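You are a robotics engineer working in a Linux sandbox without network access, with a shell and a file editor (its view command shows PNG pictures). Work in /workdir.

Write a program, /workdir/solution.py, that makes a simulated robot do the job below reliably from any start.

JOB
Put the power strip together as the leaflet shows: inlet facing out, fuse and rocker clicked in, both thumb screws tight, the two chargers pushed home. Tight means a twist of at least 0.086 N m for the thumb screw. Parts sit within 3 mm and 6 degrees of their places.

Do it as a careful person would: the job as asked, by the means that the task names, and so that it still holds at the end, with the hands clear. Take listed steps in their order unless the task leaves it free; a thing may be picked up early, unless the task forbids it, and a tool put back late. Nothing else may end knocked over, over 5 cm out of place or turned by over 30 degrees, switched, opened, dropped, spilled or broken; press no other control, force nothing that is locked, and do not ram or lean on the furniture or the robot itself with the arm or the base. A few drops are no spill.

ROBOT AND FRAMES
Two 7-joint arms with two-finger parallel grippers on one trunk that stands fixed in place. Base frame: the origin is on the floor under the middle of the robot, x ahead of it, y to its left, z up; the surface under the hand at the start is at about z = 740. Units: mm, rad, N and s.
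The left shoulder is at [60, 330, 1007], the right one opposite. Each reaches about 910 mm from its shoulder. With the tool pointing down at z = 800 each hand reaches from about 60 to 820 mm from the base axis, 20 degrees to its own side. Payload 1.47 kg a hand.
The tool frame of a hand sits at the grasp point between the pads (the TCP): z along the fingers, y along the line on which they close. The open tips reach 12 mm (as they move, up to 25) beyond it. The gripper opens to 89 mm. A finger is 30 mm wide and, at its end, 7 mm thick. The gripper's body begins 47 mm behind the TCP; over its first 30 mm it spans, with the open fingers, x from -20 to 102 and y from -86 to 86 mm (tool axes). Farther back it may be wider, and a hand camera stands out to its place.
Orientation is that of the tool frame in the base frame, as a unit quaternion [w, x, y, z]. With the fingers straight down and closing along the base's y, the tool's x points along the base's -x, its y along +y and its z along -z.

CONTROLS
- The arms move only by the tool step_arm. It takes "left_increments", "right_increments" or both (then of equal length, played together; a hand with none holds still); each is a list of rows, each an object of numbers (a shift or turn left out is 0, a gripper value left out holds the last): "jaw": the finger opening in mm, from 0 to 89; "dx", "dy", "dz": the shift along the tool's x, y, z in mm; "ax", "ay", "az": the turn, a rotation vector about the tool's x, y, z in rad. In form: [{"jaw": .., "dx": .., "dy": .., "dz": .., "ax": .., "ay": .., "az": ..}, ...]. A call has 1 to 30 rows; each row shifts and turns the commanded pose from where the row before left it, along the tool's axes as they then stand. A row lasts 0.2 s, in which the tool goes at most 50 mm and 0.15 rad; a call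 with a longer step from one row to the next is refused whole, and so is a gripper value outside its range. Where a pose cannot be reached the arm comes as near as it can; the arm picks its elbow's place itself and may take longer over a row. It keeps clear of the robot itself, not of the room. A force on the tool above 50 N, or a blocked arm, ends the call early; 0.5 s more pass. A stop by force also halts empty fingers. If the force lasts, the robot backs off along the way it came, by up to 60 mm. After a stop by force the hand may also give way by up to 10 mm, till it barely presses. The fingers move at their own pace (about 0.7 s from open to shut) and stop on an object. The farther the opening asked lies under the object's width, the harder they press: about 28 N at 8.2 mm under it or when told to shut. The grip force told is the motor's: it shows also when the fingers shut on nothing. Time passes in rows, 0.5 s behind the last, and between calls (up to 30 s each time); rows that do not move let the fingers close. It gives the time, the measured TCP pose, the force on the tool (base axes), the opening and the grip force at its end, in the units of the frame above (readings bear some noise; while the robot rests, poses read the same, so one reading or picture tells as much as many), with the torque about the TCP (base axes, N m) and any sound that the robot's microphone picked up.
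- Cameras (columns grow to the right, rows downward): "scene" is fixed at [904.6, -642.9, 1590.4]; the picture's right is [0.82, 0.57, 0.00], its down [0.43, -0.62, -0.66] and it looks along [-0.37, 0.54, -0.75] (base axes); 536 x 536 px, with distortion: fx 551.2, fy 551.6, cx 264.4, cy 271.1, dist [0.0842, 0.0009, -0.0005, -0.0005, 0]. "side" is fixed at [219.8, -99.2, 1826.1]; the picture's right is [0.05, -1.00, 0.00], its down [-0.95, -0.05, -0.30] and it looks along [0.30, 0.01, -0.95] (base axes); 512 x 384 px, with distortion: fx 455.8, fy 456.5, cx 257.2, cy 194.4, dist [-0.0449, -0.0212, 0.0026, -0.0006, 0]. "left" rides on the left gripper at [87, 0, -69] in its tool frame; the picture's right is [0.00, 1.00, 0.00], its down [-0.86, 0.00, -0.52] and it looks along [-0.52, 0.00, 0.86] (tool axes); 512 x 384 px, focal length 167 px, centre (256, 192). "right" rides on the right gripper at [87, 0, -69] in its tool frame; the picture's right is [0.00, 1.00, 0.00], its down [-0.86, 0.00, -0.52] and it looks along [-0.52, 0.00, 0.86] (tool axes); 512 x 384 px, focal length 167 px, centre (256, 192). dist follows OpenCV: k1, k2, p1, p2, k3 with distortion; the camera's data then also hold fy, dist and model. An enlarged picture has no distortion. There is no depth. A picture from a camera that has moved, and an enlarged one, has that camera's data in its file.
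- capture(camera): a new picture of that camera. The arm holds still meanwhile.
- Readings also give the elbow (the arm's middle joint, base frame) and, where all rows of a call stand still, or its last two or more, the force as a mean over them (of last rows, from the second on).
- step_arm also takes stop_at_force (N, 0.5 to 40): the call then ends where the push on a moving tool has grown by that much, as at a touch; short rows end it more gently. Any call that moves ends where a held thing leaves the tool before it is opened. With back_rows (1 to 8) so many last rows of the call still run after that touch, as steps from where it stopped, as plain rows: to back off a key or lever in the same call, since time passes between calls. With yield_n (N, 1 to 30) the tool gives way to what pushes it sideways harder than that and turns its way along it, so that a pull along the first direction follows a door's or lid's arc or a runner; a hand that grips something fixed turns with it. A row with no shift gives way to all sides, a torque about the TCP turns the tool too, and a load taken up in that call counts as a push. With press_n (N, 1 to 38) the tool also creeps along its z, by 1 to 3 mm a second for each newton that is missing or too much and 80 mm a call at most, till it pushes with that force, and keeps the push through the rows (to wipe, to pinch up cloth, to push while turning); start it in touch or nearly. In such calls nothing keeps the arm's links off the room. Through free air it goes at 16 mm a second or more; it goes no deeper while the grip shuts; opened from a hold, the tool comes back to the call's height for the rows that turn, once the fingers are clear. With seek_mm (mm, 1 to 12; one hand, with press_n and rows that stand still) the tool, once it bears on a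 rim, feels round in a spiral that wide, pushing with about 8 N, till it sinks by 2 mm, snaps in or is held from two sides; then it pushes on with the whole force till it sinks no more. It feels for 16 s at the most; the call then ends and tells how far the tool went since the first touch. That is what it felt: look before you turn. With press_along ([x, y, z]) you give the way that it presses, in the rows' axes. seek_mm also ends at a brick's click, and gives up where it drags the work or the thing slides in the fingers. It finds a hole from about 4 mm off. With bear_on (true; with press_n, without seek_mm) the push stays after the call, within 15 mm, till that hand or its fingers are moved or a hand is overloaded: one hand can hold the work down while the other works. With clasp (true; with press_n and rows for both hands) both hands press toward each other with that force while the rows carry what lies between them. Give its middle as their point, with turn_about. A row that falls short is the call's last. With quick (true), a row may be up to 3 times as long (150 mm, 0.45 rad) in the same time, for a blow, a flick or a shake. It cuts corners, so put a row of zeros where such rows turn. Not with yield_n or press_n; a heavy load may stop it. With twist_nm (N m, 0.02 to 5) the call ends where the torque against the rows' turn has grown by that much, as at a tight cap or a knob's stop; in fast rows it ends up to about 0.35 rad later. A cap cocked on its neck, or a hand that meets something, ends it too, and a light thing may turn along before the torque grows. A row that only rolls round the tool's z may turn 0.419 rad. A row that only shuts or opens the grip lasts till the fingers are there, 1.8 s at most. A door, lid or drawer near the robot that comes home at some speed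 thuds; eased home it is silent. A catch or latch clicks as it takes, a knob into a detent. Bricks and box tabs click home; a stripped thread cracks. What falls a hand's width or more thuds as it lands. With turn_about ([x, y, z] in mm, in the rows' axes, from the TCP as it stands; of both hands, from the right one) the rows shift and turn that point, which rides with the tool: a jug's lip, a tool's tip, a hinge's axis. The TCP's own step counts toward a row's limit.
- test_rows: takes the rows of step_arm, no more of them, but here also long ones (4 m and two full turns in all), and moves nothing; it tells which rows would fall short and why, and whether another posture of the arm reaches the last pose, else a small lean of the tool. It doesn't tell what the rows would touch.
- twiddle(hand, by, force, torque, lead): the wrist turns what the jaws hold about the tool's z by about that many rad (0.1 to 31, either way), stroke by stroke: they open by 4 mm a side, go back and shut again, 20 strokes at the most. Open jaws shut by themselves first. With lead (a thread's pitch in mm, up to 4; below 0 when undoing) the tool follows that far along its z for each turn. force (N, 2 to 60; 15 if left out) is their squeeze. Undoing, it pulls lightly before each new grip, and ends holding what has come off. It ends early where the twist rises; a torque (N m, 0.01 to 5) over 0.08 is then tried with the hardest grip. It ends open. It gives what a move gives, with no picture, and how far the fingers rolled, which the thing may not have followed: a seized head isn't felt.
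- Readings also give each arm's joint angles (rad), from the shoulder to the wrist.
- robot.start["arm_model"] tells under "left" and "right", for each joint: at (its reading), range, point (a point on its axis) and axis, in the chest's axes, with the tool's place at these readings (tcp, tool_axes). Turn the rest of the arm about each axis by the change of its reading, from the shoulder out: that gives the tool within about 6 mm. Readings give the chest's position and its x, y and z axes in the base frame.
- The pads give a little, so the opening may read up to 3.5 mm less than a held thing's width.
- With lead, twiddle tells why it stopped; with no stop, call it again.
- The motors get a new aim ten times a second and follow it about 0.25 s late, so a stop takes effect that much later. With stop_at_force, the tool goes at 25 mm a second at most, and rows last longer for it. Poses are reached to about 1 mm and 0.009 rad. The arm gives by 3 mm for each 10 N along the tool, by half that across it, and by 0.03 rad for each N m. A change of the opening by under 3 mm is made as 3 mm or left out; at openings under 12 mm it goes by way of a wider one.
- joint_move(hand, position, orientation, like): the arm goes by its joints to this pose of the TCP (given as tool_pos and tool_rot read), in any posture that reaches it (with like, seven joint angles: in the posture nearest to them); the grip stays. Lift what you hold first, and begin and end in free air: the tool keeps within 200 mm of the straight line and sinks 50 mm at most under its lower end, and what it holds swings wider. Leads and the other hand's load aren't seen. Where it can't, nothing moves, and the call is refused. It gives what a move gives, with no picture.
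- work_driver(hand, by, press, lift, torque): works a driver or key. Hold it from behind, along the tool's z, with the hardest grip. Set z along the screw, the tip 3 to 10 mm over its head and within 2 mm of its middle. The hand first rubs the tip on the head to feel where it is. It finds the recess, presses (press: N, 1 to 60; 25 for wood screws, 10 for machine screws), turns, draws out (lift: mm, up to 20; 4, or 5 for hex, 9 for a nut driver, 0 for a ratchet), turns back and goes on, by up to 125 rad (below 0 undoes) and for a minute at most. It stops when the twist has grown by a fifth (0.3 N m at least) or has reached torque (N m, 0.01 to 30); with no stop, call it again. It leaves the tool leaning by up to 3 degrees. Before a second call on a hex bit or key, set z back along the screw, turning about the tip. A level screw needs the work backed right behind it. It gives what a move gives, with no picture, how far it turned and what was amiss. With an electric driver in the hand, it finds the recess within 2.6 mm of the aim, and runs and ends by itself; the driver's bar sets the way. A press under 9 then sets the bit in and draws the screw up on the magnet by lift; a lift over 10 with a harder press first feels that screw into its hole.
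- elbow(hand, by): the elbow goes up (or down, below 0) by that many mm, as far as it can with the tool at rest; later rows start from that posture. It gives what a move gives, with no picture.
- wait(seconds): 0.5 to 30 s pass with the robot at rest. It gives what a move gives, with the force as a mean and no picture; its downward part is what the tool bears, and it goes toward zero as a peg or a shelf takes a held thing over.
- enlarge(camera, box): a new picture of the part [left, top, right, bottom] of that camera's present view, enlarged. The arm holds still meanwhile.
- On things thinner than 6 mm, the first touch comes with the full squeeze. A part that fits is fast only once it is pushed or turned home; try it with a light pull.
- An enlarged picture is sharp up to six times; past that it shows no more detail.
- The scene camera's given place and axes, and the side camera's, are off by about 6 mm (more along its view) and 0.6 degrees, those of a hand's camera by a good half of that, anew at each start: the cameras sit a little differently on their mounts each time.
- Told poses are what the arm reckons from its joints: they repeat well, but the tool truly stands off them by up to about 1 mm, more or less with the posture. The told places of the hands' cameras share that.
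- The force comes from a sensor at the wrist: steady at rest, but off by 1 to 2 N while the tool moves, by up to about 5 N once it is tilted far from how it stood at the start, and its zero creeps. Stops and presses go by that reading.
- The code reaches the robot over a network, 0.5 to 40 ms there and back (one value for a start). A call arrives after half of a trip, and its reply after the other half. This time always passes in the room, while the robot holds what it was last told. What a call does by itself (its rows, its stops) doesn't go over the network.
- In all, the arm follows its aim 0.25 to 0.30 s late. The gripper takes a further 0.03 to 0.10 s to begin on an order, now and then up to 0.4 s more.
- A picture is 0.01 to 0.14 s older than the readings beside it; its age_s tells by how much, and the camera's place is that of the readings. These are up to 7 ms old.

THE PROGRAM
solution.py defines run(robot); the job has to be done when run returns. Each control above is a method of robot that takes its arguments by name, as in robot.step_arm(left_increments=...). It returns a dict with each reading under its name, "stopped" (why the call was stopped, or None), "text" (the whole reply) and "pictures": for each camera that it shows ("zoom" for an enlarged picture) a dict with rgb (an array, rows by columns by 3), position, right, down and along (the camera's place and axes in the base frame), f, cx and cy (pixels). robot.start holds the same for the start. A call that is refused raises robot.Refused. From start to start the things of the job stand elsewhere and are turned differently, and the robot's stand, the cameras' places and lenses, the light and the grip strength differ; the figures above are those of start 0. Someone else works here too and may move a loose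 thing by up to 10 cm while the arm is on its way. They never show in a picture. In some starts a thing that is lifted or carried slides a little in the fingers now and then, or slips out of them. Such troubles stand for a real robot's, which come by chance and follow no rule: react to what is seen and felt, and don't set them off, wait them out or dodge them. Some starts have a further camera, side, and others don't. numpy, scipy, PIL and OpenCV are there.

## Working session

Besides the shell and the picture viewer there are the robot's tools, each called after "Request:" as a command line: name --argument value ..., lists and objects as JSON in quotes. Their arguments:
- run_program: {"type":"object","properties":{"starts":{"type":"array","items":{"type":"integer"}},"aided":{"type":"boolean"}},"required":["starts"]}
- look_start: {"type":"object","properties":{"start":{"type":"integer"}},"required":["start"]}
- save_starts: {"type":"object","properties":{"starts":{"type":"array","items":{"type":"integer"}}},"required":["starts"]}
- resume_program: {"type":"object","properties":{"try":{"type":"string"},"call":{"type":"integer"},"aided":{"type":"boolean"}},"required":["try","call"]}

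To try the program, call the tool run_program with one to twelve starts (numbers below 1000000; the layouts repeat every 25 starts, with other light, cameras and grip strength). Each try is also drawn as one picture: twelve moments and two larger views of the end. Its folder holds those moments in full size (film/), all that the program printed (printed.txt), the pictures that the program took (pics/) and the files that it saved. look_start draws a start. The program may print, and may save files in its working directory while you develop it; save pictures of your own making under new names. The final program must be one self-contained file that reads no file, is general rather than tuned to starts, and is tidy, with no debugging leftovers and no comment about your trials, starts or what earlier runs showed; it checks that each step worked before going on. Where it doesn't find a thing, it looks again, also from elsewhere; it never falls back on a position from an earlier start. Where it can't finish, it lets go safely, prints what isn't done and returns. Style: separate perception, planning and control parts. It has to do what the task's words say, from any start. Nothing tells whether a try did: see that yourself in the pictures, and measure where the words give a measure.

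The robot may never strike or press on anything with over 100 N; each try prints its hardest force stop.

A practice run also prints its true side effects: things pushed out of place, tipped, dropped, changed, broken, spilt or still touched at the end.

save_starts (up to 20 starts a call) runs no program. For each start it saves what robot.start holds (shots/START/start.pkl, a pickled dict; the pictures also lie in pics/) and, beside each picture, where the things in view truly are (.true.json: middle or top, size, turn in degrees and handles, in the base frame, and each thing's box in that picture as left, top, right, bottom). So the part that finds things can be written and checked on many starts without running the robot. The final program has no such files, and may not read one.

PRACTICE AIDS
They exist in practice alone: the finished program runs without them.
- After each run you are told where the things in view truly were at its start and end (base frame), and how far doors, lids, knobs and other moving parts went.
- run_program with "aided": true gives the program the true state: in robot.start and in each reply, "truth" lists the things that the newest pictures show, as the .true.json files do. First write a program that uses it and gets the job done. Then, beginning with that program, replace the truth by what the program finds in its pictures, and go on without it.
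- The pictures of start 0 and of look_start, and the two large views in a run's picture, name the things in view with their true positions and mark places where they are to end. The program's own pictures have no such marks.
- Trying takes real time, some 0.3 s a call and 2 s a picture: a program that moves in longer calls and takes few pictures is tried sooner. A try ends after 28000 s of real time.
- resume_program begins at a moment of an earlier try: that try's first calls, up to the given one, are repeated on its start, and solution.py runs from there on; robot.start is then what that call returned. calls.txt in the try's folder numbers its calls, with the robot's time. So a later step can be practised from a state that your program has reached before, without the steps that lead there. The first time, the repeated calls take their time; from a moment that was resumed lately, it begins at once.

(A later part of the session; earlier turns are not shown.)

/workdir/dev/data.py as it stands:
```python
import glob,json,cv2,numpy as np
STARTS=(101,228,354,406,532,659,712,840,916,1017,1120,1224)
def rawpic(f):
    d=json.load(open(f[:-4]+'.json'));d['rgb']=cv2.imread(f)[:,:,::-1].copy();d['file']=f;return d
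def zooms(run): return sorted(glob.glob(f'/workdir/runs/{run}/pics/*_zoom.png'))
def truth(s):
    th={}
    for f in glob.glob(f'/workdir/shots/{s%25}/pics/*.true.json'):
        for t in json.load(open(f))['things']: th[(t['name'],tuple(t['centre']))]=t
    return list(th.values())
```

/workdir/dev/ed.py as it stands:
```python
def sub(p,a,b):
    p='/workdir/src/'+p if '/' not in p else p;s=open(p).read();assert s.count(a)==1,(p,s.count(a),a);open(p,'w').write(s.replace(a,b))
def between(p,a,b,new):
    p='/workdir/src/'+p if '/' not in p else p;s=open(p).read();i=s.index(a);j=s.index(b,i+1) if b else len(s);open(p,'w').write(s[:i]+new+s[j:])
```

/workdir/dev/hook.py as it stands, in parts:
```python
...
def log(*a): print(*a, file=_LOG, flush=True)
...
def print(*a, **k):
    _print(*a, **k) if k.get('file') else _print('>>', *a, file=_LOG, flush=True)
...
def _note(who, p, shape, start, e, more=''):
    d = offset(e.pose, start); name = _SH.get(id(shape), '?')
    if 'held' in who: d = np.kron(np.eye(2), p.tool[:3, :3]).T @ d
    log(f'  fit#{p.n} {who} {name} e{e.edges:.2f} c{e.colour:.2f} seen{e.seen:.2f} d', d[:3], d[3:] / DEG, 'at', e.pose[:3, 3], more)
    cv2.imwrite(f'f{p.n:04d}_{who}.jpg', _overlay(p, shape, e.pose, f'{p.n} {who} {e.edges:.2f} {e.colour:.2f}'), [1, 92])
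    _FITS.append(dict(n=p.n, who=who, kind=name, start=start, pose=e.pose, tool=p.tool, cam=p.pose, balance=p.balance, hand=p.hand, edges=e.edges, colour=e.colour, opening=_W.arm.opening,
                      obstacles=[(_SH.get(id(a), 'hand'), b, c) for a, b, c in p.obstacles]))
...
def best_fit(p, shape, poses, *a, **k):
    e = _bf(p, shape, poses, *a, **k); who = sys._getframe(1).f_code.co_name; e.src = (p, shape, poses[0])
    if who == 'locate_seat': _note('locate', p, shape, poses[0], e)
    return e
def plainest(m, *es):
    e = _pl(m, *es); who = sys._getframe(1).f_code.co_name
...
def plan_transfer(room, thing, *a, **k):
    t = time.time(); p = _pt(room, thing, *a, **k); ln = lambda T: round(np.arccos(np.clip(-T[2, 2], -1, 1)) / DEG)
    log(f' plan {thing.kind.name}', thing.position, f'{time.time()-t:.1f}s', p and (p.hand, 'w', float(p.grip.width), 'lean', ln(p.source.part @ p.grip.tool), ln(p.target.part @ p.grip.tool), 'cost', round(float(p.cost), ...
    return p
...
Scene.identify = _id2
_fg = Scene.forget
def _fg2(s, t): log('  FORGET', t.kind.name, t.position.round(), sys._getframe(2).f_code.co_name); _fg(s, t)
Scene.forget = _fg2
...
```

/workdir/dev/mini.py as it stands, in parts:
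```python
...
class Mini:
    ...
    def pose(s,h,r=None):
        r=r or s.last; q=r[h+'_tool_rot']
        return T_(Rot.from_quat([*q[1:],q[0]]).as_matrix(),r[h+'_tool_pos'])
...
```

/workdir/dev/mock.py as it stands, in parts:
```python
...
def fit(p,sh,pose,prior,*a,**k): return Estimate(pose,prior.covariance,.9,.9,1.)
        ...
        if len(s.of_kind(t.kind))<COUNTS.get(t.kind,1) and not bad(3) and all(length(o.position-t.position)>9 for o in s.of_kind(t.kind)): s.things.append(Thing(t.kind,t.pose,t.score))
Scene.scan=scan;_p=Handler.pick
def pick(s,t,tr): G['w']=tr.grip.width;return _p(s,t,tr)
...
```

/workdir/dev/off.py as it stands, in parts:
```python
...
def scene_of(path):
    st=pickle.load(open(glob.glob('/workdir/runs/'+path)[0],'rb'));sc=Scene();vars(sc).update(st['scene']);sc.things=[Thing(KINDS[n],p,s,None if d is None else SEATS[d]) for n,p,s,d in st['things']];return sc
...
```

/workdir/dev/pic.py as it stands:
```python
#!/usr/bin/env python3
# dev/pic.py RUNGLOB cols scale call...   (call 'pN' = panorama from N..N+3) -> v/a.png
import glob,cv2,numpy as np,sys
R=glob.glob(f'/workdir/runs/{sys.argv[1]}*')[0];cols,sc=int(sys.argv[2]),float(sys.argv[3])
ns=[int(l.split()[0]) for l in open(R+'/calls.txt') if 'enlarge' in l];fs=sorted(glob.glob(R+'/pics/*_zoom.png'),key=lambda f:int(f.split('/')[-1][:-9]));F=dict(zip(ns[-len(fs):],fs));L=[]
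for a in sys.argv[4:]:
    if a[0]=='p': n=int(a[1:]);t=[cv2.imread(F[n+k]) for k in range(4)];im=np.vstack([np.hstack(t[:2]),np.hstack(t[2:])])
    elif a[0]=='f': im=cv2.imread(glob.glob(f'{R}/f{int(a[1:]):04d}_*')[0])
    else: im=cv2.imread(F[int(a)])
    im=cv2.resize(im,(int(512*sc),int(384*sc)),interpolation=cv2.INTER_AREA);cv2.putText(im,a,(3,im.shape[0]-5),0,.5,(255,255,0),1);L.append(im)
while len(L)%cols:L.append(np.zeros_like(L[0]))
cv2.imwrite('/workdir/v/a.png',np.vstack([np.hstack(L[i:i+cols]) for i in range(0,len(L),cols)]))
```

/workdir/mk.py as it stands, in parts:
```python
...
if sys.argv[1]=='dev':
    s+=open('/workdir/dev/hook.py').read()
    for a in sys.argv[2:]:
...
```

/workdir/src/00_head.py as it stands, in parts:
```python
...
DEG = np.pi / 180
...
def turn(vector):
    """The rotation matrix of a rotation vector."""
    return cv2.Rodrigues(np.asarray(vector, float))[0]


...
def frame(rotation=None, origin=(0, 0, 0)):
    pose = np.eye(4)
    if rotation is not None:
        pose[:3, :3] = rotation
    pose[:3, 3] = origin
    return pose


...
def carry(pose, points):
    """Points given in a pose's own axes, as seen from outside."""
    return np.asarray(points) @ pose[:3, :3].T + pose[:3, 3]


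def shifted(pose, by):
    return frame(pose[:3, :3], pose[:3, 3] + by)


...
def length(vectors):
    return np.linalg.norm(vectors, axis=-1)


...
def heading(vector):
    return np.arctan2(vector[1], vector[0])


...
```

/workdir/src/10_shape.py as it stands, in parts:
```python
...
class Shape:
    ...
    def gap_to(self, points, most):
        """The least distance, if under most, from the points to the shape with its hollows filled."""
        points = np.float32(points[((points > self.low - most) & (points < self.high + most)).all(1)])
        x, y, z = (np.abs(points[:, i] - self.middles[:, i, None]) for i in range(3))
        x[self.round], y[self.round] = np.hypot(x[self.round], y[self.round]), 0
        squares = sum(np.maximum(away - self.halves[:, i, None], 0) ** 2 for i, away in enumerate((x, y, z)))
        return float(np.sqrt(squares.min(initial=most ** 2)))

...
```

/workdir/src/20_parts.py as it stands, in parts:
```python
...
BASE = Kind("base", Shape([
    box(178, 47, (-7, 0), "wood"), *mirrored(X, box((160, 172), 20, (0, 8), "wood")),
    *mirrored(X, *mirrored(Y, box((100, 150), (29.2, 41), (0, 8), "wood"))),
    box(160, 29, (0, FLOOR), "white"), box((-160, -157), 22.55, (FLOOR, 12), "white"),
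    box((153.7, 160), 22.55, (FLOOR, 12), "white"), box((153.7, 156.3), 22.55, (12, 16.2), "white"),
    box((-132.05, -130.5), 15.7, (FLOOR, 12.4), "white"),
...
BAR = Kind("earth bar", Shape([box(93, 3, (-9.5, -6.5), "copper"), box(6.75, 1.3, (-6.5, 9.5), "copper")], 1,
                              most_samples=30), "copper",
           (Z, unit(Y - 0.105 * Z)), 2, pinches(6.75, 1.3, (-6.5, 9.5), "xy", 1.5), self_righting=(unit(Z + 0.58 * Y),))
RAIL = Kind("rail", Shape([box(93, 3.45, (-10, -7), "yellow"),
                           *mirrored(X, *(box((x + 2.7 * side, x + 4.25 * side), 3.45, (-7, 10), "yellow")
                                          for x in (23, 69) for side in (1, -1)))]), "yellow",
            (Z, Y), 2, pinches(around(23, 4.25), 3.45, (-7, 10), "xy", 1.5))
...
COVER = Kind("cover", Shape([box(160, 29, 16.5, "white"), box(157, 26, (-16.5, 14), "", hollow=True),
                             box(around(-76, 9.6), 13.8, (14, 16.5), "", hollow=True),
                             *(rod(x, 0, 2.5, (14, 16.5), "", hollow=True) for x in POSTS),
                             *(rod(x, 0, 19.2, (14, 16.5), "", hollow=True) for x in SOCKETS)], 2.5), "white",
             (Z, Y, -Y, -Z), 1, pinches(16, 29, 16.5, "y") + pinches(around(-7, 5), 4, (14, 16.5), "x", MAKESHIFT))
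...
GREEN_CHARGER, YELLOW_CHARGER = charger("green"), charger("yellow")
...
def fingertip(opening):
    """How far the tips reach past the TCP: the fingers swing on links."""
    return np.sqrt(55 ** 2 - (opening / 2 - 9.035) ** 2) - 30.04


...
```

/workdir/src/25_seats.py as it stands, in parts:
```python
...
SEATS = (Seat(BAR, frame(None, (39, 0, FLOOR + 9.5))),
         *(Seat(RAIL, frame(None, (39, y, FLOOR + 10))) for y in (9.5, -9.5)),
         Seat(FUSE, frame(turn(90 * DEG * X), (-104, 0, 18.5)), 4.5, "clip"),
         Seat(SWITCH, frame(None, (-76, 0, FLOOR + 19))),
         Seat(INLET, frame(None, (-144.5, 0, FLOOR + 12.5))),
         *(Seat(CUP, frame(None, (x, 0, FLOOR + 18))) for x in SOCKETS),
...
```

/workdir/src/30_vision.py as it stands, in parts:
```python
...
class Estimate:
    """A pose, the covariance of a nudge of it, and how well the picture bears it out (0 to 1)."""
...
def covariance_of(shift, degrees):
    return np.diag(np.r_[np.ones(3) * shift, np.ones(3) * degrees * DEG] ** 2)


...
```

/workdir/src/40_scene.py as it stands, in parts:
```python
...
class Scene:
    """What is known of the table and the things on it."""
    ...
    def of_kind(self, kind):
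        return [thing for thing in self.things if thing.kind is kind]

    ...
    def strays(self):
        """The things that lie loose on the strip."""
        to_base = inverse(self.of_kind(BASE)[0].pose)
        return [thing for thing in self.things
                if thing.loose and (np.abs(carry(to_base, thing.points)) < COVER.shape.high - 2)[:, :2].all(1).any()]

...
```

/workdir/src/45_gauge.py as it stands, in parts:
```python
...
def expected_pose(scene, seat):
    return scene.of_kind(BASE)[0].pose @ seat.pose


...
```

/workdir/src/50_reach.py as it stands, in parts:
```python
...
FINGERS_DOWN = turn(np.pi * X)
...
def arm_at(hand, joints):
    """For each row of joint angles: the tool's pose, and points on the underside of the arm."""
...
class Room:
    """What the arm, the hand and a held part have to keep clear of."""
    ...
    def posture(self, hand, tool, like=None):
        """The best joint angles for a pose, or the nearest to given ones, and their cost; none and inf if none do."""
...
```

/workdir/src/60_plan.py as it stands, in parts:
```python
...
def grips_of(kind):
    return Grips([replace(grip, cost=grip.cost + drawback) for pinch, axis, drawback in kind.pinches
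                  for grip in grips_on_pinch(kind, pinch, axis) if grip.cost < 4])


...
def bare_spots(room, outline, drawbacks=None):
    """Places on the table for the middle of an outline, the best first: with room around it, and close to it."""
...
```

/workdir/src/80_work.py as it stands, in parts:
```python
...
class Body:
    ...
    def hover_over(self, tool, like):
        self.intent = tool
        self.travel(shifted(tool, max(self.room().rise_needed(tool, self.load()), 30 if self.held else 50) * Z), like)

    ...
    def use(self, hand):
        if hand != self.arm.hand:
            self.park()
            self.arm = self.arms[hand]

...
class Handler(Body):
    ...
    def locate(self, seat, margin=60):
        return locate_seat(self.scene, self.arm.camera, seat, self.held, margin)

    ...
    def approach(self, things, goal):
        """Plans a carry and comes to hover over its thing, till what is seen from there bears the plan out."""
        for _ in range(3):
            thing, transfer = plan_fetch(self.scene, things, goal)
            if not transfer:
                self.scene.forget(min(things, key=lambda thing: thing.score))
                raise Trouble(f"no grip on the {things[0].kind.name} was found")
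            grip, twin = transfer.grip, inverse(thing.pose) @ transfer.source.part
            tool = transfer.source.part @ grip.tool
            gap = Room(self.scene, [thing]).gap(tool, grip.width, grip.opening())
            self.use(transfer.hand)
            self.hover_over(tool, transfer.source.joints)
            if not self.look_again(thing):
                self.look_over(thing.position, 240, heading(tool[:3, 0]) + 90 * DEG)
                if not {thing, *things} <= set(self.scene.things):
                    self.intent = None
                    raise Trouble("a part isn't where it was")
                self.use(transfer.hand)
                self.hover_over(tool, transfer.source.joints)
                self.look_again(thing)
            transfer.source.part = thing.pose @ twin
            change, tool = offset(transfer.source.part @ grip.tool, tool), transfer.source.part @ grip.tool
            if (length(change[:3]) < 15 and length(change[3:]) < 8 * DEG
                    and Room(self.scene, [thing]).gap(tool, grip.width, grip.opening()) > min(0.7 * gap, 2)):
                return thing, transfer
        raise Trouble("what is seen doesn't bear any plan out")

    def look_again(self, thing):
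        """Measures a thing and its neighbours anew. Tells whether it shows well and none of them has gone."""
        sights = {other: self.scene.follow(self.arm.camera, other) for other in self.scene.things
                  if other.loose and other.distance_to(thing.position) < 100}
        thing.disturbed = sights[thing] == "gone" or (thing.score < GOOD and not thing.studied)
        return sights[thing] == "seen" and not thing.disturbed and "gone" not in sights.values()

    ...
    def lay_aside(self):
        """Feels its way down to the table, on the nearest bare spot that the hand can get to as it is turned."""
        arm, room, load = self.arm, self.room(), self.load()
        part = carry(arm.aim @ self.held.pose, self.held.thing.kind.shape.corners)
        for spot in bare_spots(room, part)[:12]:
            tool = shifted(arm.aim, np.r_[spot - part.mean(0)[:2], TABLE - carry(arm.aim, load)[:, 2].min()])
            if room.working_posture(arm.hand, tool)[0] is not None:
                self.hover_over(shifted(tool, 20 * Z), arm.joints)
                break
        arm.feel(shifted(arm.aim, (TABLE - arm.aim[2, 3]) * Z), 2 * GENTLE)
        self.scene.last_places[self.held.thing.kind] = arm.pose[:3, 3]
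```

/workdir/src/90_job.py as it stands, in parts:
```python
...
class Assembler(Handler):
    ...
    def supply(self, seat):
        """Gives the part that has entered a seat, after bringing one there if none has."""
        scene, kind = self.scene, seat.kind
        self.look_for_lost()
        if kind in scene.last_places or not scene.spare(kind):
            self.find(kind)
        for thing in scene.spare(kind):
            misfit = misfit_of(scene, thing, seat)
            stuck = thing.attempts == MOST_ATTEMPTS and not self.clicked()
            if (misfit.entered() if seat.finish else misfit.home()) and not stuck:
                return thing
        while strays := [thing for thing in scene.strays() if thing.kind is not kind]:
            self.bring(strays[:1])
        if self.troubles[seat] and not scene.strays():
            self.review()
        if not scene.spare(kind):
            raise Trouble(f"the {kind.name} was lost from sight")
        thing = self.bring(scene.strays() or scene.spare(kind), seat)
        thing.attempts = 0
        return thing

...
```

```bash
cd /workdir && awk '/^STEP 10/{p=1} /^STEP 11/{p=0} p' $(ls runs/0[12][92]*1424/log.txt) | grep 'TRUE\|>>\|high\|plan\|stopped\|STEP\|seek' | cut -c1-230 | head -40; grep 'TRUE socket\|TRUE mains' $(ls runs/0[12][92]*1424/log.txt) | awk '$6<773 && $6>760' | head -12 | cut -c1-60 | paste - - ; tail -30 runs/024*1432/printed.txt | cut -c1-200; ls runs/024*1432 | grep -v '^f[0-9]\|^state'
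```

```text
STEP 10 cover
 plan cover [ 706.88 -101.52  757.59] 2.4s ('right', 'w', 58.0, 'lean', 0, 0, 'cost', 1.14, True, array([ 0.  ,  0.  , 11.21]))
  TRUE strip cover [ 706. -102.  786.  -90.    0.]
  TRUE strip cover [585. -81. 829. -90.   0.]
  TRUE strip cover [585. -82. 809. -90.   0.]
  #386 t544.3 step r n9 j {'stop_at_force': 3.5} [585.6 -80.8 788.7] F [-0.4 -0.1  1.5] w 58.1 27.8  stopped in row 7 (right hand): force
  high 1.86
  #387 t561.4 step r n2 j {'press_n': 8, 'seek_mm': 3, 'press_along': [-0.0, 0.01, 1.0]} [584.7 -80.6 788.4] F [4.3 6.8 6.8] w 58.1 27.7  the right tool went since the first touch: [-0.7, 0.3, -0.1]
  high 1.56
  TRUE brass contact rail [ 575. -119.  763.  -90.    0.]
  TRUE brass contact rail [ 594. -120.  763.  -90.    0.]
  TRUE mains inlet [584.  64. 765. -90.   0.]
  TRUE switch block [584.  -4. 772. -90.   0.]
  TRUE socket cup [584. -97. 771.  90.   0.]
  TRUE socket cup [584. -50. 771.  90.   0.]
  TRUE socket cup [ 584. -189.  771.   90.    0.]
  TRUE socket cup [ 584. -142.  771.   90.    0.]
  TRUE strip cover [581. -81. 777. -90.   4.]
>> cover: the cover doesn't sit as it should
STEP 10 cover
 plan cover [580.81 -79.49 778.32] 0.0s ('right', 'w', 58.0, 'lean', 4, 0, 'cost', 1.8, True, array([-0.  ,  0.  , 11.21]))
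  TRUE strip cover [581. -80. 832. -90.   4.]
  TRUE strip cover [584. -82. 829. -89.   1.]
  TRUE strip cover [585. -82. 808. -89.   1.]
  #426 t607.8 step r n9 j {'stop_at_force': 3.5} [584.8 -80.6 793. ] F [-0.1  0.3 -0.3] w 58.1 28.0  stopped in row 4 (right hand): force
  high 4.99
  #427 t625.2 step r n2 j {'press_n': 8, 'seek_mm': 3, 'press_along': [0.0, -0.0, 1.0]} [585.8 -79.9 789.3] F [-0.2  6.  -1.5] w 58.8 28.1  the right tool went since the first touch: [0.7, -0.1, -0.4]
  high 1.28
  TRUE socket cup [ 585. -189.  771.   90.    0.]
  TRUE socket cup [ 585. -142.  771.   90.    0.]
  TRUE strip cover [585. -81. 775. -90.   0.]
  TRUE mains inlet [585.  64. 765. -90.   0.]	  TRUE socket cup [585. -50. 771.  90.   0.]
  TRUE socket cup [585. -97. 771.  90.   0.]	  TRUE mains inlet [585.  65. 765. -90.   0.]
  TRUE socket cup [584. -96. 771.  90.   0.]	  TRUE socket cup [585. -49. 771.  89.   0.]
  TRUE mains inlet [584.  64. 765. -90.   0.]	  TRUE socket cup [584. -97. 771.  90.   0.]
  TRUE socket cup [584. -50. 771.  90.   0.]	  TRUE socket cup [585. -96. 771.  90.   0.]
  TRUE mains inlet [584.  65. 765. -89.   0.]	  TRUE socket cup [584. -51. 771.  90.   0.]
calls.txt
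film
film.png
fits.pkl
log.txt
pics
printed.txt
solution.py
```

```bash
cd /workdir && export OMP_NUM_THREADS=1 && cat > /tmp/e.py <<'E'
exec(open('/workdir/dev/ed.py').read())
sub('80_work.py','''            self.use(transfer.hand)
            self.hover_over(tool, transfer.source.joints)
            if not self.look_again''','''            self.use(transfer.hand)
            if thing.kind is COVER and transfer.final and not self.scene.strays():
                self.rehearse(transfer)
            self.hover_over(tool, transfer.source.joints)
            if not self.look_again''')
sub('80_work.py','''    def look_again(self''','''    def rehearse(self, transfer):
        """Measures the base from where the hand will be when what it carries hides that."""
        self.hover_over(transfer.target.part @ transfer.grip.tool, transfer.target.joints)
        self.locate(SEATS[0], 110)

    def look_again(self''')
sub('80_work.py','bare_spots(room, part)[:12]','bare_spots(room, part)[:90:2]')
sub('90_job.py','''        while strays := [thing for thing in scene.strays() if thing.kind is not kind]:
''','''        afresh = self.troubles[seat] % 3 == 2
        while strays := [thing for thing in scene.strays() if afresh or thing.kind is not kind]:
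''')
E
python3 /tmp/e.py; sed -n '/^class Room/,/^def viewpoint/p' src/50_reach.py; grep 'TRUE copper' runs/024*1436/log.txt runs/024*1443/log.txt | cut -d: -f2 | cut -c24-60 | paste - - - -
```

```text
class Room:
    """What the arm, the hand and a held part have to keep clear of."""
    CELL, CELLS, CORNER = 5, (300, 480), np.array([-200, -1200])

    def __init__(self, scene, without=()):
        self.scene, self._near = scene, {}
        self.points = np.vstack([np.empty((0, 3)), *(thing.points for thing in scene.things if thing not in without)])
        self.places = self.CORNER + self.CELL * np.stack(np.indices(self.CELLS), -1)
        tops = np.full(self.CELLS, TABLE, np.float32)
        np.maximum.at(tops, self.cells(self.points), self.points[:, 2])
        bare = (tops == TABLE) & within(self.places, scene.table_low, scene.table_high).all(2)
        self.elbow_room = self.CELL * cv2.distanceTransform(np.uint8(bare), cv2.DIST_L2, 5)
        tops[~within(self.places[..., 1], min(scene.table_low[1], -600), max(scene.table_high[1], 600))] = 2000
        self.heights = cv2.dilate(tops, cv2.getStructuringElement(cv2.MORPH_ELLIPSE, (7, 7)))

    def cells(self, points):
        index = np.clip(np.int32(np.rint((points[..., :2] - self.CORNER) / self.CELL)), 0, np.array(self.CELLS) - 1)
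        return index[..., 0], index[..., 1]

    def headroom(self, points):
        """The least height of the points (second last axis) over what is under or close beside them."""
        return (points[..., 2] - self.heights[self.cells(points)]).min(-1)

    def gap(self, tool, shut, opened, most=6):
        """The distance, if under most, between the hand and the nearest thing. The fingertips are tried first."""
        hand, to_hand = hand_shape(round(shut), round(opened)), inverse(tool @ FINGER_AXES)
        tips = tuple(carry(tool, 20 * Z).round(-1))
        if tips not in self._near:
            self._near[tips] = self.points[length(self.points - tips) < 35][::3]
        return hand.gap_to(carry(to_hand, self._near[tips]), 1) and hand.gap_to(carry(to_hand, self.points), most)

    def misgivings(self, tools):
        """A cost for poses of the tool like those at which something has gone wrong."""
        return sum(2.5 * np.exp(-(((tools - failed) * (2.2, 2.2, 2.2, 0.03)) ** 2).sum((-1, -2)))
                   for failed in self.scene.setbacks)

    def posture(self, hand, tool, like=None):
        """The best joint angles for a pose, or the nearest to given ones, and their cost; none and inf if none do."""
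        joints, costs = postures(hand, tool)
        costs = costs if like is None else 0.2 * costs + length(joints - like) ** 2
        for index in np.split(costs.argsort(), [1]) if len(joints) else ():
            clear = index[self.headroom(arm_at(hand, joints[index])[1]) > 15]
            if len(clear):
                return joints[clear[0]], costs[clear[0]]
        return None, np.inf

    def working_posture(self, hand, tool):
        """The same for a pose that the tool has to come down to."""
        joints, cost = self.posture(hand, tool)
        return (joints, cost) if cost < np.inf and len(postures(hand, shifted(tool, 70 * Z))[0]) else (None, np.inf)

    def rise_needed(self, tool, load):
        """How far the tool has to go up before it and its load (points in its axes) can be moved about."""
        return max(25 - self.headroom(carry(tool, load)), 0)

    def passable(self, hand, start, end, load):
        tools, undersides = arm_at(hand, np.linspace(start, end, 3 + int(30 * np.abs(end - start).max())))
        heights = self.headroom(np.array([carry(tool, load) for tool in tools]))
        return self.headroom(undersides)[1:].min() > 5 and heights.min() > min(12, heights[0] - 3, heights[-1] - 3)

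    def way(self, hand, start, end, load):
        """Postures to pass through, up to the end: as low a way as is free, drawn in toward the robot if need be."""
        ends = list(zip(arm_at(hand, np.array([start, end]))[0], (start, end)))
        for inward, up in ((0, 0), (0, 40), (60, 30), (0, 90), (140, 70), (60, 160), (240, 130), (160, 260)):
            first, second = (self.posture(hand, shifted(tool, up * Z + np.clip(pull, -inward, inward)), joints)[0]
                             for tool, joints in ends
                             for pull in [np.clip(tool[:3, 3], (330, -300, 0), (330, 300, np.inf)) - tool[:3, 3]])
            for vias in ([first], [second], [first, second]) if up else ([],):
                stations = [start, *vias, end]
                if all(via is not None for via in vias) and all(
                        self.passable(hand, a, b, load) for a, b in itertools.pairwise(stations)):
                    return stations[1:]
        return None


def viewpoint(room, hand, point, distance, yaw, slant):
 [605. 274. 788.  78.   0.]	 [675.  48. 746.  81. 115.]	 [675.  49. 777.  82. 115.]	 [678. 451. 776.  -1.  95.]
 [677. 451. 743.  -1.  96.]	 [676. 451. 772.  -1.  96.]	 [ 522.  465.  779. -180.   27.]	 [ 523.  460.  749. -180.    0.]
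 [ 522.  460.  780. -180.    0.]	 [ 582. -168.  824.   90.    0.]	 [ 580. -168.  828.   90.    4.]	 [ 579. -168.  828.   90.    4.]
 [ 580. -169.  808.   90.    4.]	 [ 591. -169.  761.   90.   51.]	 [ 591. -170.  761.   90.   52.]	 [ 591. -168.  761.   90.   52.]
 [ 592. -169.  760.   90.   90.]	 [ 590. -168.  761.   90.   55.]	 [ 591. -168.  760.   90.   90.]	 [ 590. -169.  761.   90.   53.]
 [ 590. -170.  761.   90.   55.]	 [ 591. -170.  760.   90.   90.]	 [ 591. -169.  760.   90.   90.]	 [ 590. -169.  760.   90.   90.]
 [ 592. -170.  760.   90.   90.]	 [ 590. -170.  760.   90.   90.]	 [ 592. -171.  760.   90.   90.]	 [ 590. -172.  760.   90.   90.]
 [ 591. -172.  760.   90.   90.]	 [ 592. -173.  760.   90.   90.]	 [ 592. -174.  763.   91.   83.]	 [ 592. -175.  760.   90.   90.]
 [ 590. -176.  760.   90.   90.]	 [ 590. -175.  760.   90.   90.]	 [ 590. -177.  760.   90.   90.]	 [ 591. -177.  760.   90.   90.]
 [ 590. -178.  760.   90.   90.]	 [ 591. -178.  760.   89.   90.]	 [ 591. -179.  760.   89.   90.]	 [ 592. -179.  760.   88.   90.]
 [ 510.  115.  798. -172.    0.]	 [ 569. -121.  762.   91.   67.]	 [ 569. -120.  762.   91.   67.]	 [ 571. -119.  761.   90.   56.]
 [ 569. -119.  761.   90.   53.]			
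```

```bash
cd /workdir && export OMP_NUM_THREADS=1 && cat > dev/t_fallen.py <<'E'
# can long parts that have fallen into the base be gripped?  drops them onto the model of the base
exec(open('/workdir/dev/off.py').read())
sc=scene_of('024*1436/state_0.pkl');B=sc.of_kind(BASE)[0];rng=np.random.default_rng(1)
def drop(K,y,x,yaw,roll):
    P=frame(turn(yaw*DEG*Z)@turn(roll*DEG*X),(x,y,60))
    while BASE.shape.gap_to(carry(P,K.shape.points),1)>0.05: P=shifted(P,-0.25*Z)
    return B.pose@P,P[2,3]
for K in (BAR,RAIL):
  t0=time.time();print(K.name,len(grips_of(K).each),f'{time.time()-t0:.1f}s')
  seat=next(s for s in SEATS if s.kind is K)
  for y,x,yaw,roll in ((6,39,0,-52),(7,39,0,-90),(16,39,0,-52),(-3,39,0,-60),(0,30,0,-90),(-10,50,1,-67),(0,39,6,-96),(0,39,25,-96),(0,39,0,180),(9.5,60,0,180),(5,39,0,130)):
    P,z=drop(K,y,x,yaw,roll);th=sc.of_kind(K)[0];old=th.pose;th.pose=P;t0=time.time()
    p=plan_transfer(sc,th,expected_pose(sc,seat));th.pose=old;ln=lambda T: round(np.arccos(np.clip(-T[2, 2], -1, 1)) / DEG)
    print(' ',y,x,yaw,roll,f'z{z:.1f} {time.time()-t0:.0f}s',p and (float(p.grip.width),'lean',ln(p.source.part@p.grip.tool),'cost',round(float(p.cost),1),round(p.grip.cost,1),p.final,carry(p.grip.tool,fingertip(p.grip.width)*Z)))
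E
python3 dev/t_fallen.py
```

```text
earth bar 1296 1.3s
  6 39 0 -52 z14.5 2s (13.5, 'lean', 8, 'cost', 6.4, np.float64(2.5), True, array([ 0.  , -7.43, 13.37]))
  7 39 0 -90 z14.2 1s (13.5, 'lean', 30, 'cost', 15.5, np.float64(3.4), False, array([ 0.  , -4.84, 14.87]))
  16 39 0 -52 z15.0 2s (13.5, 'lean', 22, 'cost', 8.4, np.float64(3.7), False, array([ 0.  , 11.09, -7.29]))
  -3 39 0 -60 z14.0 2s (13.5, 'lean', 0, 'cost', 7.0, np.float64(2.2), False, array([ 0.  , -0.43,  1.25]))
  0 30 0 -90 z16.0 1s (13.5, 'lean', 30, 'cost', 8.3, np.float64(2.4), False, array([ 0.  ,  2.57, -3.95]))
  -10 50 1 -67 z19.5 1s (13.5, 'lean', 7, 'cost', 5.1, np.float64(1.6), True, array([ 0.  , -7.66,  9.78]))
  0 39 6 -96 z15.2 1s (13.5, 'lean', 24, 'cost', 15.5, np.float64(3.6), False, array([ 0.  , -5.07, 11.28]))
  0 39 25 -96 z18.5 1s (13.5, 'lean', 0, 'cost', 10.2, np.float64(3.1), False, array([ 0.  , -0.2 , 12.58]))
  0 39 0 180 z15.5 0s None
  9.5 60 0 180 z15.5 0s None
  5 39 0 130 z13.8 1s None
rail 2712 1.7s
  6 39 0 -52 z17.2 1s (8.5, 'lean', 37, 'cost', 4.1, np.float64(2.0), True, array([ 23.  , -11.01,   0.09]))
  7 39 0 -90 z14.5 1s (8.5, 'lean', 30, 'cost', 13.3, np.float64(2.1), False, array([23.  ,  4.89, 14.84]))
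  16 39 0 -52 z17.2 1s (8.5, 'lean', 22, 'cost', 3.9, np.float64(2.3), True, array([23.  ,  3.49,  7.45]))
  -3 39 0 -60 z16.5 1s (8.5, 'lean', 30, 'cost', 4.1, np.float64(2.1), True, array([23.  ,  1.7 ,  4.45]))
  0 30 0 -90 z16.5 1s (8.5, 'lean', 15, 'cost', 12.6, np.float64(1.6), False, array([23.  , -0.84, 12.66]))
  -10 50 1 -67 z20.0 1s (8.5, 'lean', 37, 'cost', 4.3, np.float64(2.1), True, array([23.  , -1.7 ,  4.45]))
  0 39 6 -96 z15.8 1s (8.5, 'lean', 24, 'cost', 12.9, np.float64(2.0), False, array([23.  ,  5.12, 11.25]))
  0 39 25 -96 z20.5 1s (8.5, 'lean', 9, 'cost', 12.7, np.float64(1.6), False, array([23.  , -0.84, 12.66]))
  0 39 0 180 z16.0 1s None
  9.5 60 0 180 z21.2 1s None
  5 39 0 130 z16.0 1s None
```

```bash
cd /workdir && export OMP_NUM_THREADS=1 && python3 - <<'E'
exec(open('/workdir/dev/ed.py').read())
sub('/workdir/dev/mock.py','Scene.scan=scan;','search_views=lambda P,sh,poses,keep:[];fit_views=lambda P,sh,pose:Estimate(pose,None,.1 if bad() else .9,.9,1.)\nScene.scan=scan;')
sub('/workdir/dev/hook.py','''    if who == 'locate_seat': _note('locate', p, shape, poses[0], e)
''','''    if who == 'locate_seat': _note('locate', p, shape, poses[0], e)
    if who == 'follow': _note('tight', p, shape, poses[0], e)
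''')
sub('/workdir/dev/hook.py','''_fg = Scene.forget
''','''_st = Scene.study
def _st2(s, P, t):
    p0, t0 = t.pose, time.process_time(); _st(s, P, t)
    for p in P: _note('study', p, t.kind.shape, p0, replace(fit(p, t.kind.shape, t.pose, Estimate(t.pose, covariance_of(.1, .1))), pose=t.pose))
    log(f'  STUDIED {t.kind.name} s{t.score:.2f} kept {t in s.things}', t.position, round(heading(t.pose[:3, 0]) / DEG), round(np.arccos(np.clip(t.pose[2, 2], -1, 1)) / DEG), f'{time.process_time() - t0:.0f}s')
Scene.study = _st2
_fg = Scene.forget
''')
E
(python3 dev/t_scan.py 101 228 354 840 2>&1 | tail -30 | cut -c1-200 > /tmp/o1 & (python3 dev/mock.py 101 0; python3 dev/mock.py 354 0.02 1;  python3 dev/mock.py 712 0.03 2) 2>&1 | tail -20 | cut -c1-400 > /tmp/o2; wait); cat /tmp/o1 /tmp/o2
```

```text
101 39s 104 [('base', 685.0, -130.0, -90, 0.8), ('leaflet', 936.0, -196.0, -1, 1.0)] []
228 44s 121 [('base', 436.0, -79.0, -90, 0.82), ('leaflet', 640.0, -40.0, 0, 1.0)] []
354 70s 139 [('base', 634.0, -128.0, -90, 0.7), ('leaflet', 884.0, -210.0, 0, 1.0)] []
840 50s 123 [('base', 684.0, -131.0, -90, 0.78), ('leaflet', 918.0, -136.0, -3, 1.0)] ['thumb screw [-1.24 -2.4  -0.68] yaw 0 tilt -0 s 0.45']
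101 75s 1 [] ['The power strip is assembled.']
354 78s 3 ['et something on its way down', 'made out between the fingers'] ['The power strip is assembled.']
712 128s 13 ["'t seen to stand in its hole", '0.0 mm, not on the earth bar', 'et something on its way down', 'made out between the fingers'] ['The power strip is assembled.']
```

```bash
cd /workdir && grep -B7 -A1 '^>> green' runs/024*1435/log.txt | grep -v TRUE | cut -c1-250 | head -40; grep 'plan green' runs/024*1435/log.txt | cut -c1-170; echo; awk '/^STEP 11/{p=1} /^STEP 12/{p=0} p' runs/024*1433/log.txt | grep 'rocker\|j0.0' | cut -c1-170 | head -30
```

```text
  REFUSED joint_move it found no way there; nothing moved
  #514 t952.6 join r n0 j  [427.8 194.2 838.7] F [ 0.2  0.5 -0.2] w 88.8 0.1 dq 0.04
  REFUSED joint_move it found no way there; nothing moved
  REFUSED joint_move it found no way there; nothing moved
  #515 t955.0 step r n3 j  [380.5 246.6 828.5] F [-1.   0.4 -0.6] w 88.8 0.1 
  REFUSED joint_move it found no way there; nothing moved
  #516 t955.8 step r n3 j  [381.1 246.2 828.6] F [-0.6  0.2 -0.2] w 88.8 0.1  right hand out of reach, approached as far as the arm can: row 1 (row 1: the arm would meet the other arm; short by 24.0 mm and 0.07 rad)
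>> green charger: a move fell short: out of reach
  #517 t956.5 step r n5 j  [381.2 246.1 831. ] F [-0.4  0.  -0.1] w 88.8 0.0  right hand out of reach, approached as far as the arm can: row 1 (row 1: the arm would meet the other arm; short by 4.0 mm and 0.0 rad)
--
  #529 t971.9 join r n0 j  [521.4  59.8 928. ] F [ 0.1  0.1 -0.3] w 88.8 0.0 dq 0.02
  REFUSED joint_move it found no way there; nothing moved
  #530 t973.7 join r n0 j  [446.5 187.5 878.2] F [-0.2  0.4 -0.6] w 88.8 0.1 dq 0.02
  REFUSED joint_move it found no way there; nothing moved
  #531 t975.3 join r n0 j  [393.  244.3 851.1] F [-0.3 -0.3 -0.2] w 88.8 0.0 dq 0.02
  REFUSED joint_move it found no way there; nothing moved
  #532 t978.3 step r n3 j  [341.6 282.9 828.1] F [ 0.   0.5 -0.1] w 88.8 0.1  right hand out of reach, approached as far as the arm can: row 3 (row 3: the arm would meet the other arm; short by 19.0 mm and 0.052 rad)
>> green charger: a move fell short: out of reach
  #533 t979.9 step r n5 j  [340.9 282.8 873. ] F [-0.1 -0.1 -0.5] w 88.8 0.0 
--
  REFUSED joint_move it found no way there; nothing moved
  #545 t995.8 join r n0 j  [544.4  43.3 917.5] F [-0.5  0.1 -0.2] w 88.8 0.0 dq 0.01
  REFUSED joint_move it found no way there; nothing moved
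  #546 t996.8 join r n0 j  [464.7 180.3 871.5] F [-0.3  0.5 -0.2] w 88.8 0.0 dq 0.02
  REFUSED joint_move it found no way there; nothing moved
  REFUSED joint_move it found no way there; nothing moved
  #547 t998.7 step r n3 j  [414.5 230.8 849.9] F [-0.2 -0.1 -0.3] w 88.8 0.1  right hand out of reach, approached as far as the arm can: row 3 (row 3: the arm would meet the other arm; short by 15.0 mm and 0.035 rad)
>> green charger: a move fell short: out of reach
  #548 t1000.8 step r n5 j  [414.5 231.  865.6] F [-0.6  0.1 -0.2] w 88.8 0.0  right hand out of reach, approached as far as the arm can: row 4 (row 4: the arm would meet the other arm; short by 15.0 mm and 0.0 rad)
 plan green charger [356.05 284.77 758.34] 3.8s ('right', 'w', 36.0, 'lean', 58, 45, 'cost', 3.35, True, array([ 6.02,  0.  , 32.39]))
 plan green charger [356.65 284.52 757.38] 0.1s ('right', 'w', 36.0, 'lean', 40, 60, 'cost', 3.05, True, array([-14.72,   0.  ,  30.84]))
 plan green charger [356.67 284.29 757.74] 2.1s ('right', 'w', 36.0, 'lean', 70, 30, 'cost', 4.85, True, array([-2.5 ,  0.  , 27.16]))
 plan green charger [356.74 284.44 757.33] 2.6s ('right', 'w', 36.0, 'lean', 25, 75, 'cost', 5.1, True, array([-22.42,   0.  ,  24.81]))

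STEP 11 rocker
 plan rocker [ 472.05 -193.04  747.82] 1.3s ('right', 'w', 18.0, 'lean', 0, 0, 'cost', 1.84, True, array([ 0.  ,  0.  , 25.46]))
  fit#556 follow rocker e0.67 c0.70 seen0.84 d [-1.24  0.6  -0.4 ] [-0.04 -0.11  1.  ] at [ 470.8  -192.44  747.42] 
  fit#563 rescan rocker e0.93 c1.00 seen1.00 d [ 0.58 -0.24  7.7 ] [-1.17  0.51 -0.  ] at [ 471.38 -192.69  755.12] 
  fit#570 follow rocker e0.50 c0.77 seen1.00 d [-4.21  0.29 -7.1 ] [ 1.2  -0.43  0.54] at [ 467.18 -192.4   748.01] 
  #574 t695.9 step r n3 j0.0  [ 471.2 -192.1  780.4] F [ 0.2 -0.3  0.3] w 0.0 20.7 
>> rocker: the fingers shut to 0.0 mm, not on the rocker
  TRUE red rocker [ 472. -192.  748.   89.    0.]
  fit#584 rescan rocker e0.80 c1.00 seen1.00 d [ 1.26  1.21 -6.96] [ 1.19 -0.44 -1.04] at [ 472.65 -191.48  748.16] 
STEP 11 rocker
 plan rocker [ 472.65 -191.48  748.16] 0.2s ('right', 'w', 18.0, 'lean', 0, 0, 'cost', 1.97, True, array([ 0.  ,  0.  , 25.46]))
  fit#592 follow rocker e0.64 c1.00 seen1.00 d [ 0.15 -0.26 -0.44] [-0.02  0.05 -0.16] at [ 472.8  -191.74  747.72] 
>> rocker: the hand met something on its way down
  fit#604 rescan rocker e0.80 c1.00 seen1.00 d [0.07 0.38 0.45] [ 0.02 -0.05  0.17] at [ 472.87 -191.37  748.16] 
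STEP 11 rocker
 plan rocker [ 472.87 -191.37  748.16] 1.9s ('right', 'w', 18.0, 'lean', 30, 30, 'cost', 3.02, True, array([ 6.  ,  0.  , 28.71]))
  fit#612 follow rocker e0.74 c1.00 seen1.00 d [-1.99  0.11  1.09] [-0.01  0.04  0.16] at [ 470.87 -191.26  749.25] 
  #616 t742.2 step r n3 j0.0  [ 461.9 -191.4  777.3] F [0.4 0.  0.4] w 18.0 28.2 
  TRUE red rocker [ 472. -192.  779.   89.    0.]
  fit#618 held rocker e0.88 c1.00 seen0.75 d [ 0.61 -0.09  0.22] [-0.2   1.79  0.18] at [ 470.55 -191.56  779.7 ] 0.62/0.88
  TRUE red rocker [ 533. -104.  824.  -89.    2.]
  fit#625 held rocker e0.89 c1.00 seen0.75 d [ 0.14  0.03 -0.17] [ 0.09 -0.24 -0.13] at [ 534.47 -104.02  825.18] 0.89/0.90
  TRUE red rocker [ 532. -104.  804.  -90.    1.]
  fit#628 held rocker e0.89 c1.00 seen0.73 d [ 0.13 -0.   -0.16] [ 0.07 -0.06 -0.08] at [ 534.33 -103.93  805.05] 0.89/0.90
  TRUE red rocker [ 530. -107.  820.  -89.    4.]
  fit#632 held rocker e0.92 c1.00 seen0.62 d [-1.1  -0.01  0.56] [ 0.22 -2.91  0.14] at [ 530.36 -107.16  820.97] 0.73/0.92
  TRUE red rocker [ 534. -105.  824.  -90.    1.]
  TRUE red rocker [ 533. -104.  804.  -89.    1.]
  fit#636 held rocker e0.92 c1.00 seen0.63 d [-0.02  0.01  0.02] [-0.13 -0.04 -0.01] at [ 533.46 -104.08  805.19] 0.92/0.92
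  TRUE red rocker [ 533. -107.  820.  -90.    4.]
```

```bash
cd /workdir && grep -A8 'fit#592' runs/024*1433/log.txt | cut -c1-190; sed -n '1,/^class Room/p' src/50_reach.py; python3 dev/pic.py '024*1433' 3 1 f556 f563 f592
```

```text
  fit#592 follow rocker e0.64 c1.00 seen1.00 d [ 0.15 -0.26 -0.44] [-0.02  0.05 -0.16] at [ 472.8  -191.74  747.72] 
  #593 t714.0 step r n4 j23.0  [ 472.8 -191.1  827.1] F [ 0.4 -0.5  0.1] w 22.3 0.0 
  #594 t714.8 step r n1 j  [ 472.8 -191.1  827.1] F [ 0.5 -0.5  0. ] w 22.3 0.0 
  #595 t717.9 step r n11 j {'stop_at_force': 5} [ 472.9 -192.3  774.1] F [ 0.4 -0.1  0.8] w 22.3 0.3  stopped in row 11 (right hand): force
>> rocker: the hand met something on its way down
  #596 t719.9 step r n7 j  [ 473.2 -191.8  839.4] F [ 0.4 -0.3  0.2] w 22.3 0.1 
  #597 t721.9 step r n4 j89.0  [ 472.8 -192.2  839.6] F [ 0.5 -0.3  0. ] w 88.7 0.2 
  #598 t726.3 join r n0 j  [ 399.2 -191.8  987.1] F [ 0.5 -0.1  0.1] w 88.7 0.0 dq 0.01
  fit#603 rescan green charger e0.87 c0.95 seen1.00 d [ 0.15  0.04 -0.06] [ 0.   -0.    0.01] at [426.08 -55.71 757.66] 
# ======================================================================================================================
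# Planning
# ======================================================================================================================

SHOULDERS = {"left": np.array([60.0, 330, 1007]), "right": np.array([60.0, -330, 1007])}
JOINT_SIGNS = {"left": np.array([-1, 1, -1, 1, -1, 1, -1]), "right": np.ones(7)}
JOINTS_LOW = np.array([-3.05, -2.02, -3.05, -0.05, -3.05, -1.66, -3.05])
JOINTS_HIGH = np.array([3.05, 2.06, 3.05, 3.16, 3.05, 3.1, 3.05])
UPPER_ARM, FOREARM, WRIST_TO_TCP = np.array([[52.5, 0, 293], [-77.5, 0, 342.5], [-76, 0, 246.8]])
STRAIGHT_ELBOW = 0.3998
FINGERS_DOWN = turn(np.pi * X)
UNDERSIDE = np.vstack([-Z, *(turn(a * Z) @ unit(X - dip * Z) for dip in (0, 1) for a in spread(0, 2 * np.pi, 0.8))])


def turns(axis, angles):
    """The rotation matrices for many angles about one axis."""
    skew, angles = np.cross(np.eye(3), axis), angles[:, None, None]
    return np.eye(3) + np.sin(angles) * skew + (1 - np.cos(angles)) * (skew @ skew)


def arm_at(hand, joints):
    """For each row of joint angles: the tool's pose, and points on the underside of the arm."""
    q = (joints * JOINT_SIGNS[hand]).T
    upper = turns(Z, q[0]) @ turns(Y, q[1]) @ turns(Z, q[2])
    fore = upper @ turns(Y, q[3])
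    last = fore @ turns(Z, q[4]) @ turns(Y, q[5])
    elbow = SHOULDERS[hand] + upper @ UPPER_ARM
    wrist = elbow + fore @ FOREARM
    tools = np.tile(np.eye(4), (len(joints), 1, 1))
    tools[:, :3, :3], tools[:, :3, 3] = last @ turns(Z, q[6] + np.pi), wrist + last @ WRIST_TO_TCP
    balls = ((elbow, 90), (wrist - 170 * fore[..., 2], 65), (wrist, 80), (tools[:, :3, 3] - 240 * last[..., 2], 50))
    return tools, np.hstack([centre[:, None] + radius * UNDERSIDE for centre, radius in balls])


def postures(hand, tool):
    """Joint angles that give the tool this pose, one set for each roll of the wrist, and how awkward each is."""
    roll, branch = np.tile(np.linspace(-2.85, 2.85, 229), 2), np.repeat([1, -1], 229)
    last = tool[:3, :3] @ turns(Z, -roll - np.pi)
    reach = tool[:3, 3] - last @ WRIST_TO_TCP - SHOULDERS[hand]
    upper_length, fore_length, out = length(UPPER_ARM), length(FOREARM), unit(reach)
    stretch = (dot(reach, reach) - upper_length ** 2 - fore_length ** 2) / (2 * upper_length * fore_length)
    bend = np.arccos(np.clip(stretch, -1, 1)) + STRAIGHT_ELBOW
    slant = np.arctan2(*(UPPER_ARM + turns(Y, bend) @ FOREARM).T[::2])
    across = last[..., 1] - dot(last[..., 1], out)[:, None] * out
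    cosine = -dot(last[..., 1], out) / np.tan(bend - slant) / length(across)
    sine = branch * np.sqrt(np.maximum(1 - cosine ** 2, 0))
    inward = unit(cosine[:, None] * across + sine[:, None] * np.cross(out, across))
    upper = np.stack([inward, np.cross(out, inward), out], -1) @ turns(Y, -slant)
    wrist = (upper @ turns(Y, bend)).swapaxes(1, 2) @ last
    side = np.where(upper[:, 2, 0] < 0, 1, -1)
    joints = JOINT_SIGNS[hand] * np.c_[
        np.arctan2(side * upper[:, 1, 2], side * upper[:, 0, 2]), side * np.arccos(np.clip(upper[:, 2, 2], -1, 1)),
        np.arctan2(side * upper[:, 2, 1], -side * upper[:, 2, 0]), bend, np.arctan2(-wrist[:, 0, 1], wrist[:, 1, 1]),
        np.arctan2(-wrist[:, 2, 0], wrist[:, 2, 2]), roll]
    level = unit(np.cross(Z, out))
    swivel = np.arctan2(dot(inward, level), -dot(inward, np.cross(out, level)))
    awkward = (0.5 * swivel ** 2 + 0.08 * joints[:, 4] ** 2 + 0.02 * roll ** 2 + 4 * np.maximum(stretch - 0.85, 0)
               + 1.5 * np.maximum(0.4 - np.abs(joints[:, 5]), 0) ** 2 + (joints[:, 5] < 0.15))
    possible = (within(stretch, -0.75, 0.985) & (np.abs(cosine) < 1) & (np.abs(swivel) < 1.3)
                & within(joints, JOINTS_LOW + 0.15, JOINTS_HIGH - 0.15).all(1))
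    return joints[possible], awkward[possible]


class Room:
```

View /workdir/v/a.png

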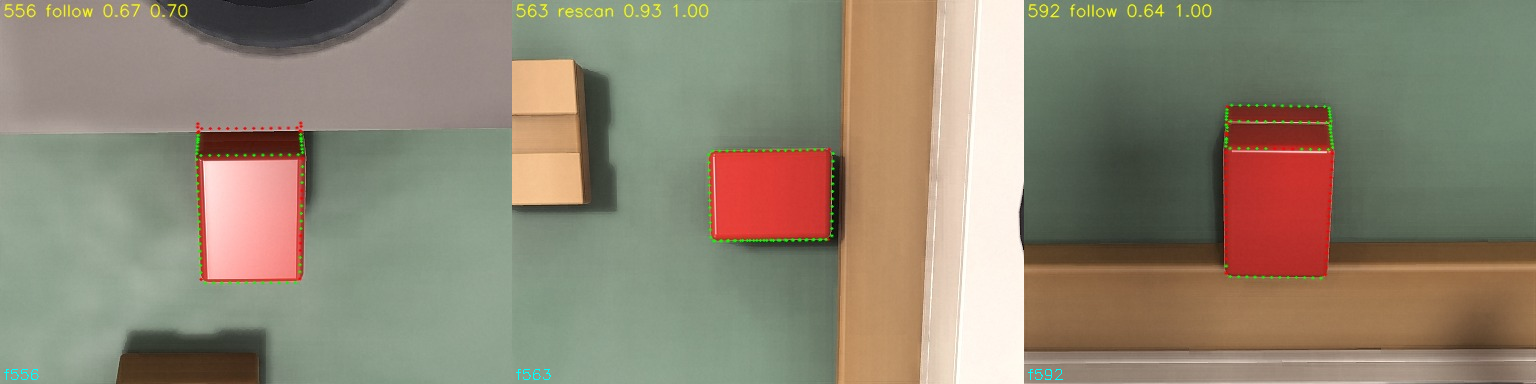

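```bash
cd /workdir && export OMP_NUM_THREADS=1 && sed -n '514p' runs/024*1435/calls.txt | cut -c1-400; cat > /tmp/a.py <<'E'
exec(open('/workdir/dev/off.py').read())
sc=scene_of('024*1435/state_14.pkl');th=sc.of_kind(GREEN_CHARGER)[0];seat=SEATS[14]
for k in range(4):
    p=plan_transfer(sc,th,shifted(expected_pose(sc,seat),12*Z));T=p.source.part@p.grip.tool;U=arm_at(p.hand,p.source.joints[None])[1][0].reshape(4,-1,3)
    print(p.hand,round(float(p.cost),2),T[:3,3],T[:3,2],U[:,0].round().tolist(),length(U[...,:2]-(290,470)).min(1));sc.setbacks.append(T)
for h,s in (('left',1),):
    q=Room(sc).posture(h,frame(turn(s * 20 * DEG * Z) @ FINGERS_DOWN, (290, s * 470, 1020)))[0];print(arm_at(h,q[None])[1][0].reshape(4,-1,3)[:,0].round())
E
python3 /tmp/a.py
```

```text
514 952.6 s joint_move
right 3.35 [326.69 293.47 770.5 ] [ 0.82 -0.22 -0.53] [[76.0, -39.0, 979.0], [99.0, 145.0, 968.0], [129.0, 281.0, 856.0], [131.0, 347.0, 848.0]] [462.55 312.87 174.19 153.27]
right 3.44 [331.67 291.61 772.82] [ 0.66 -0.16 -0.73] [[103.0, -56.0, 1025.0], [141.0, 125.0, 1011.0], [176.0, 258.0, 896.0], [172.0, 329.0, 898.0]] [468.41 310.73 161.48 136.57]
right 5.3 [324.57 294.   772.47] [ 0.46 -0.08 -0.88] [[120.0, -70.0, 1050.0], [170.0, 107.0, 1034.0], [212.0, 237.0, 918.0], [213.0, 312.0, 934.0]] [476.9  317.12 165.57 125.47]
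right 5.74 [325.33 293.61 773.97] [ 0.91 -0.28 -0.3 ] [[62.0, -32.0, 913.0], [70.0, 155.0, 910.0], [93.0, 297.0, 806.0], [106.0, 360.0, 795.0]] [461.66 321.51 188.17 164.92]
[[ -74.  247. 1169.]
 [  83.  343. 1236.]
 [ 225.  430. 1187.]
 [ 290.  470. 1210.]]
```

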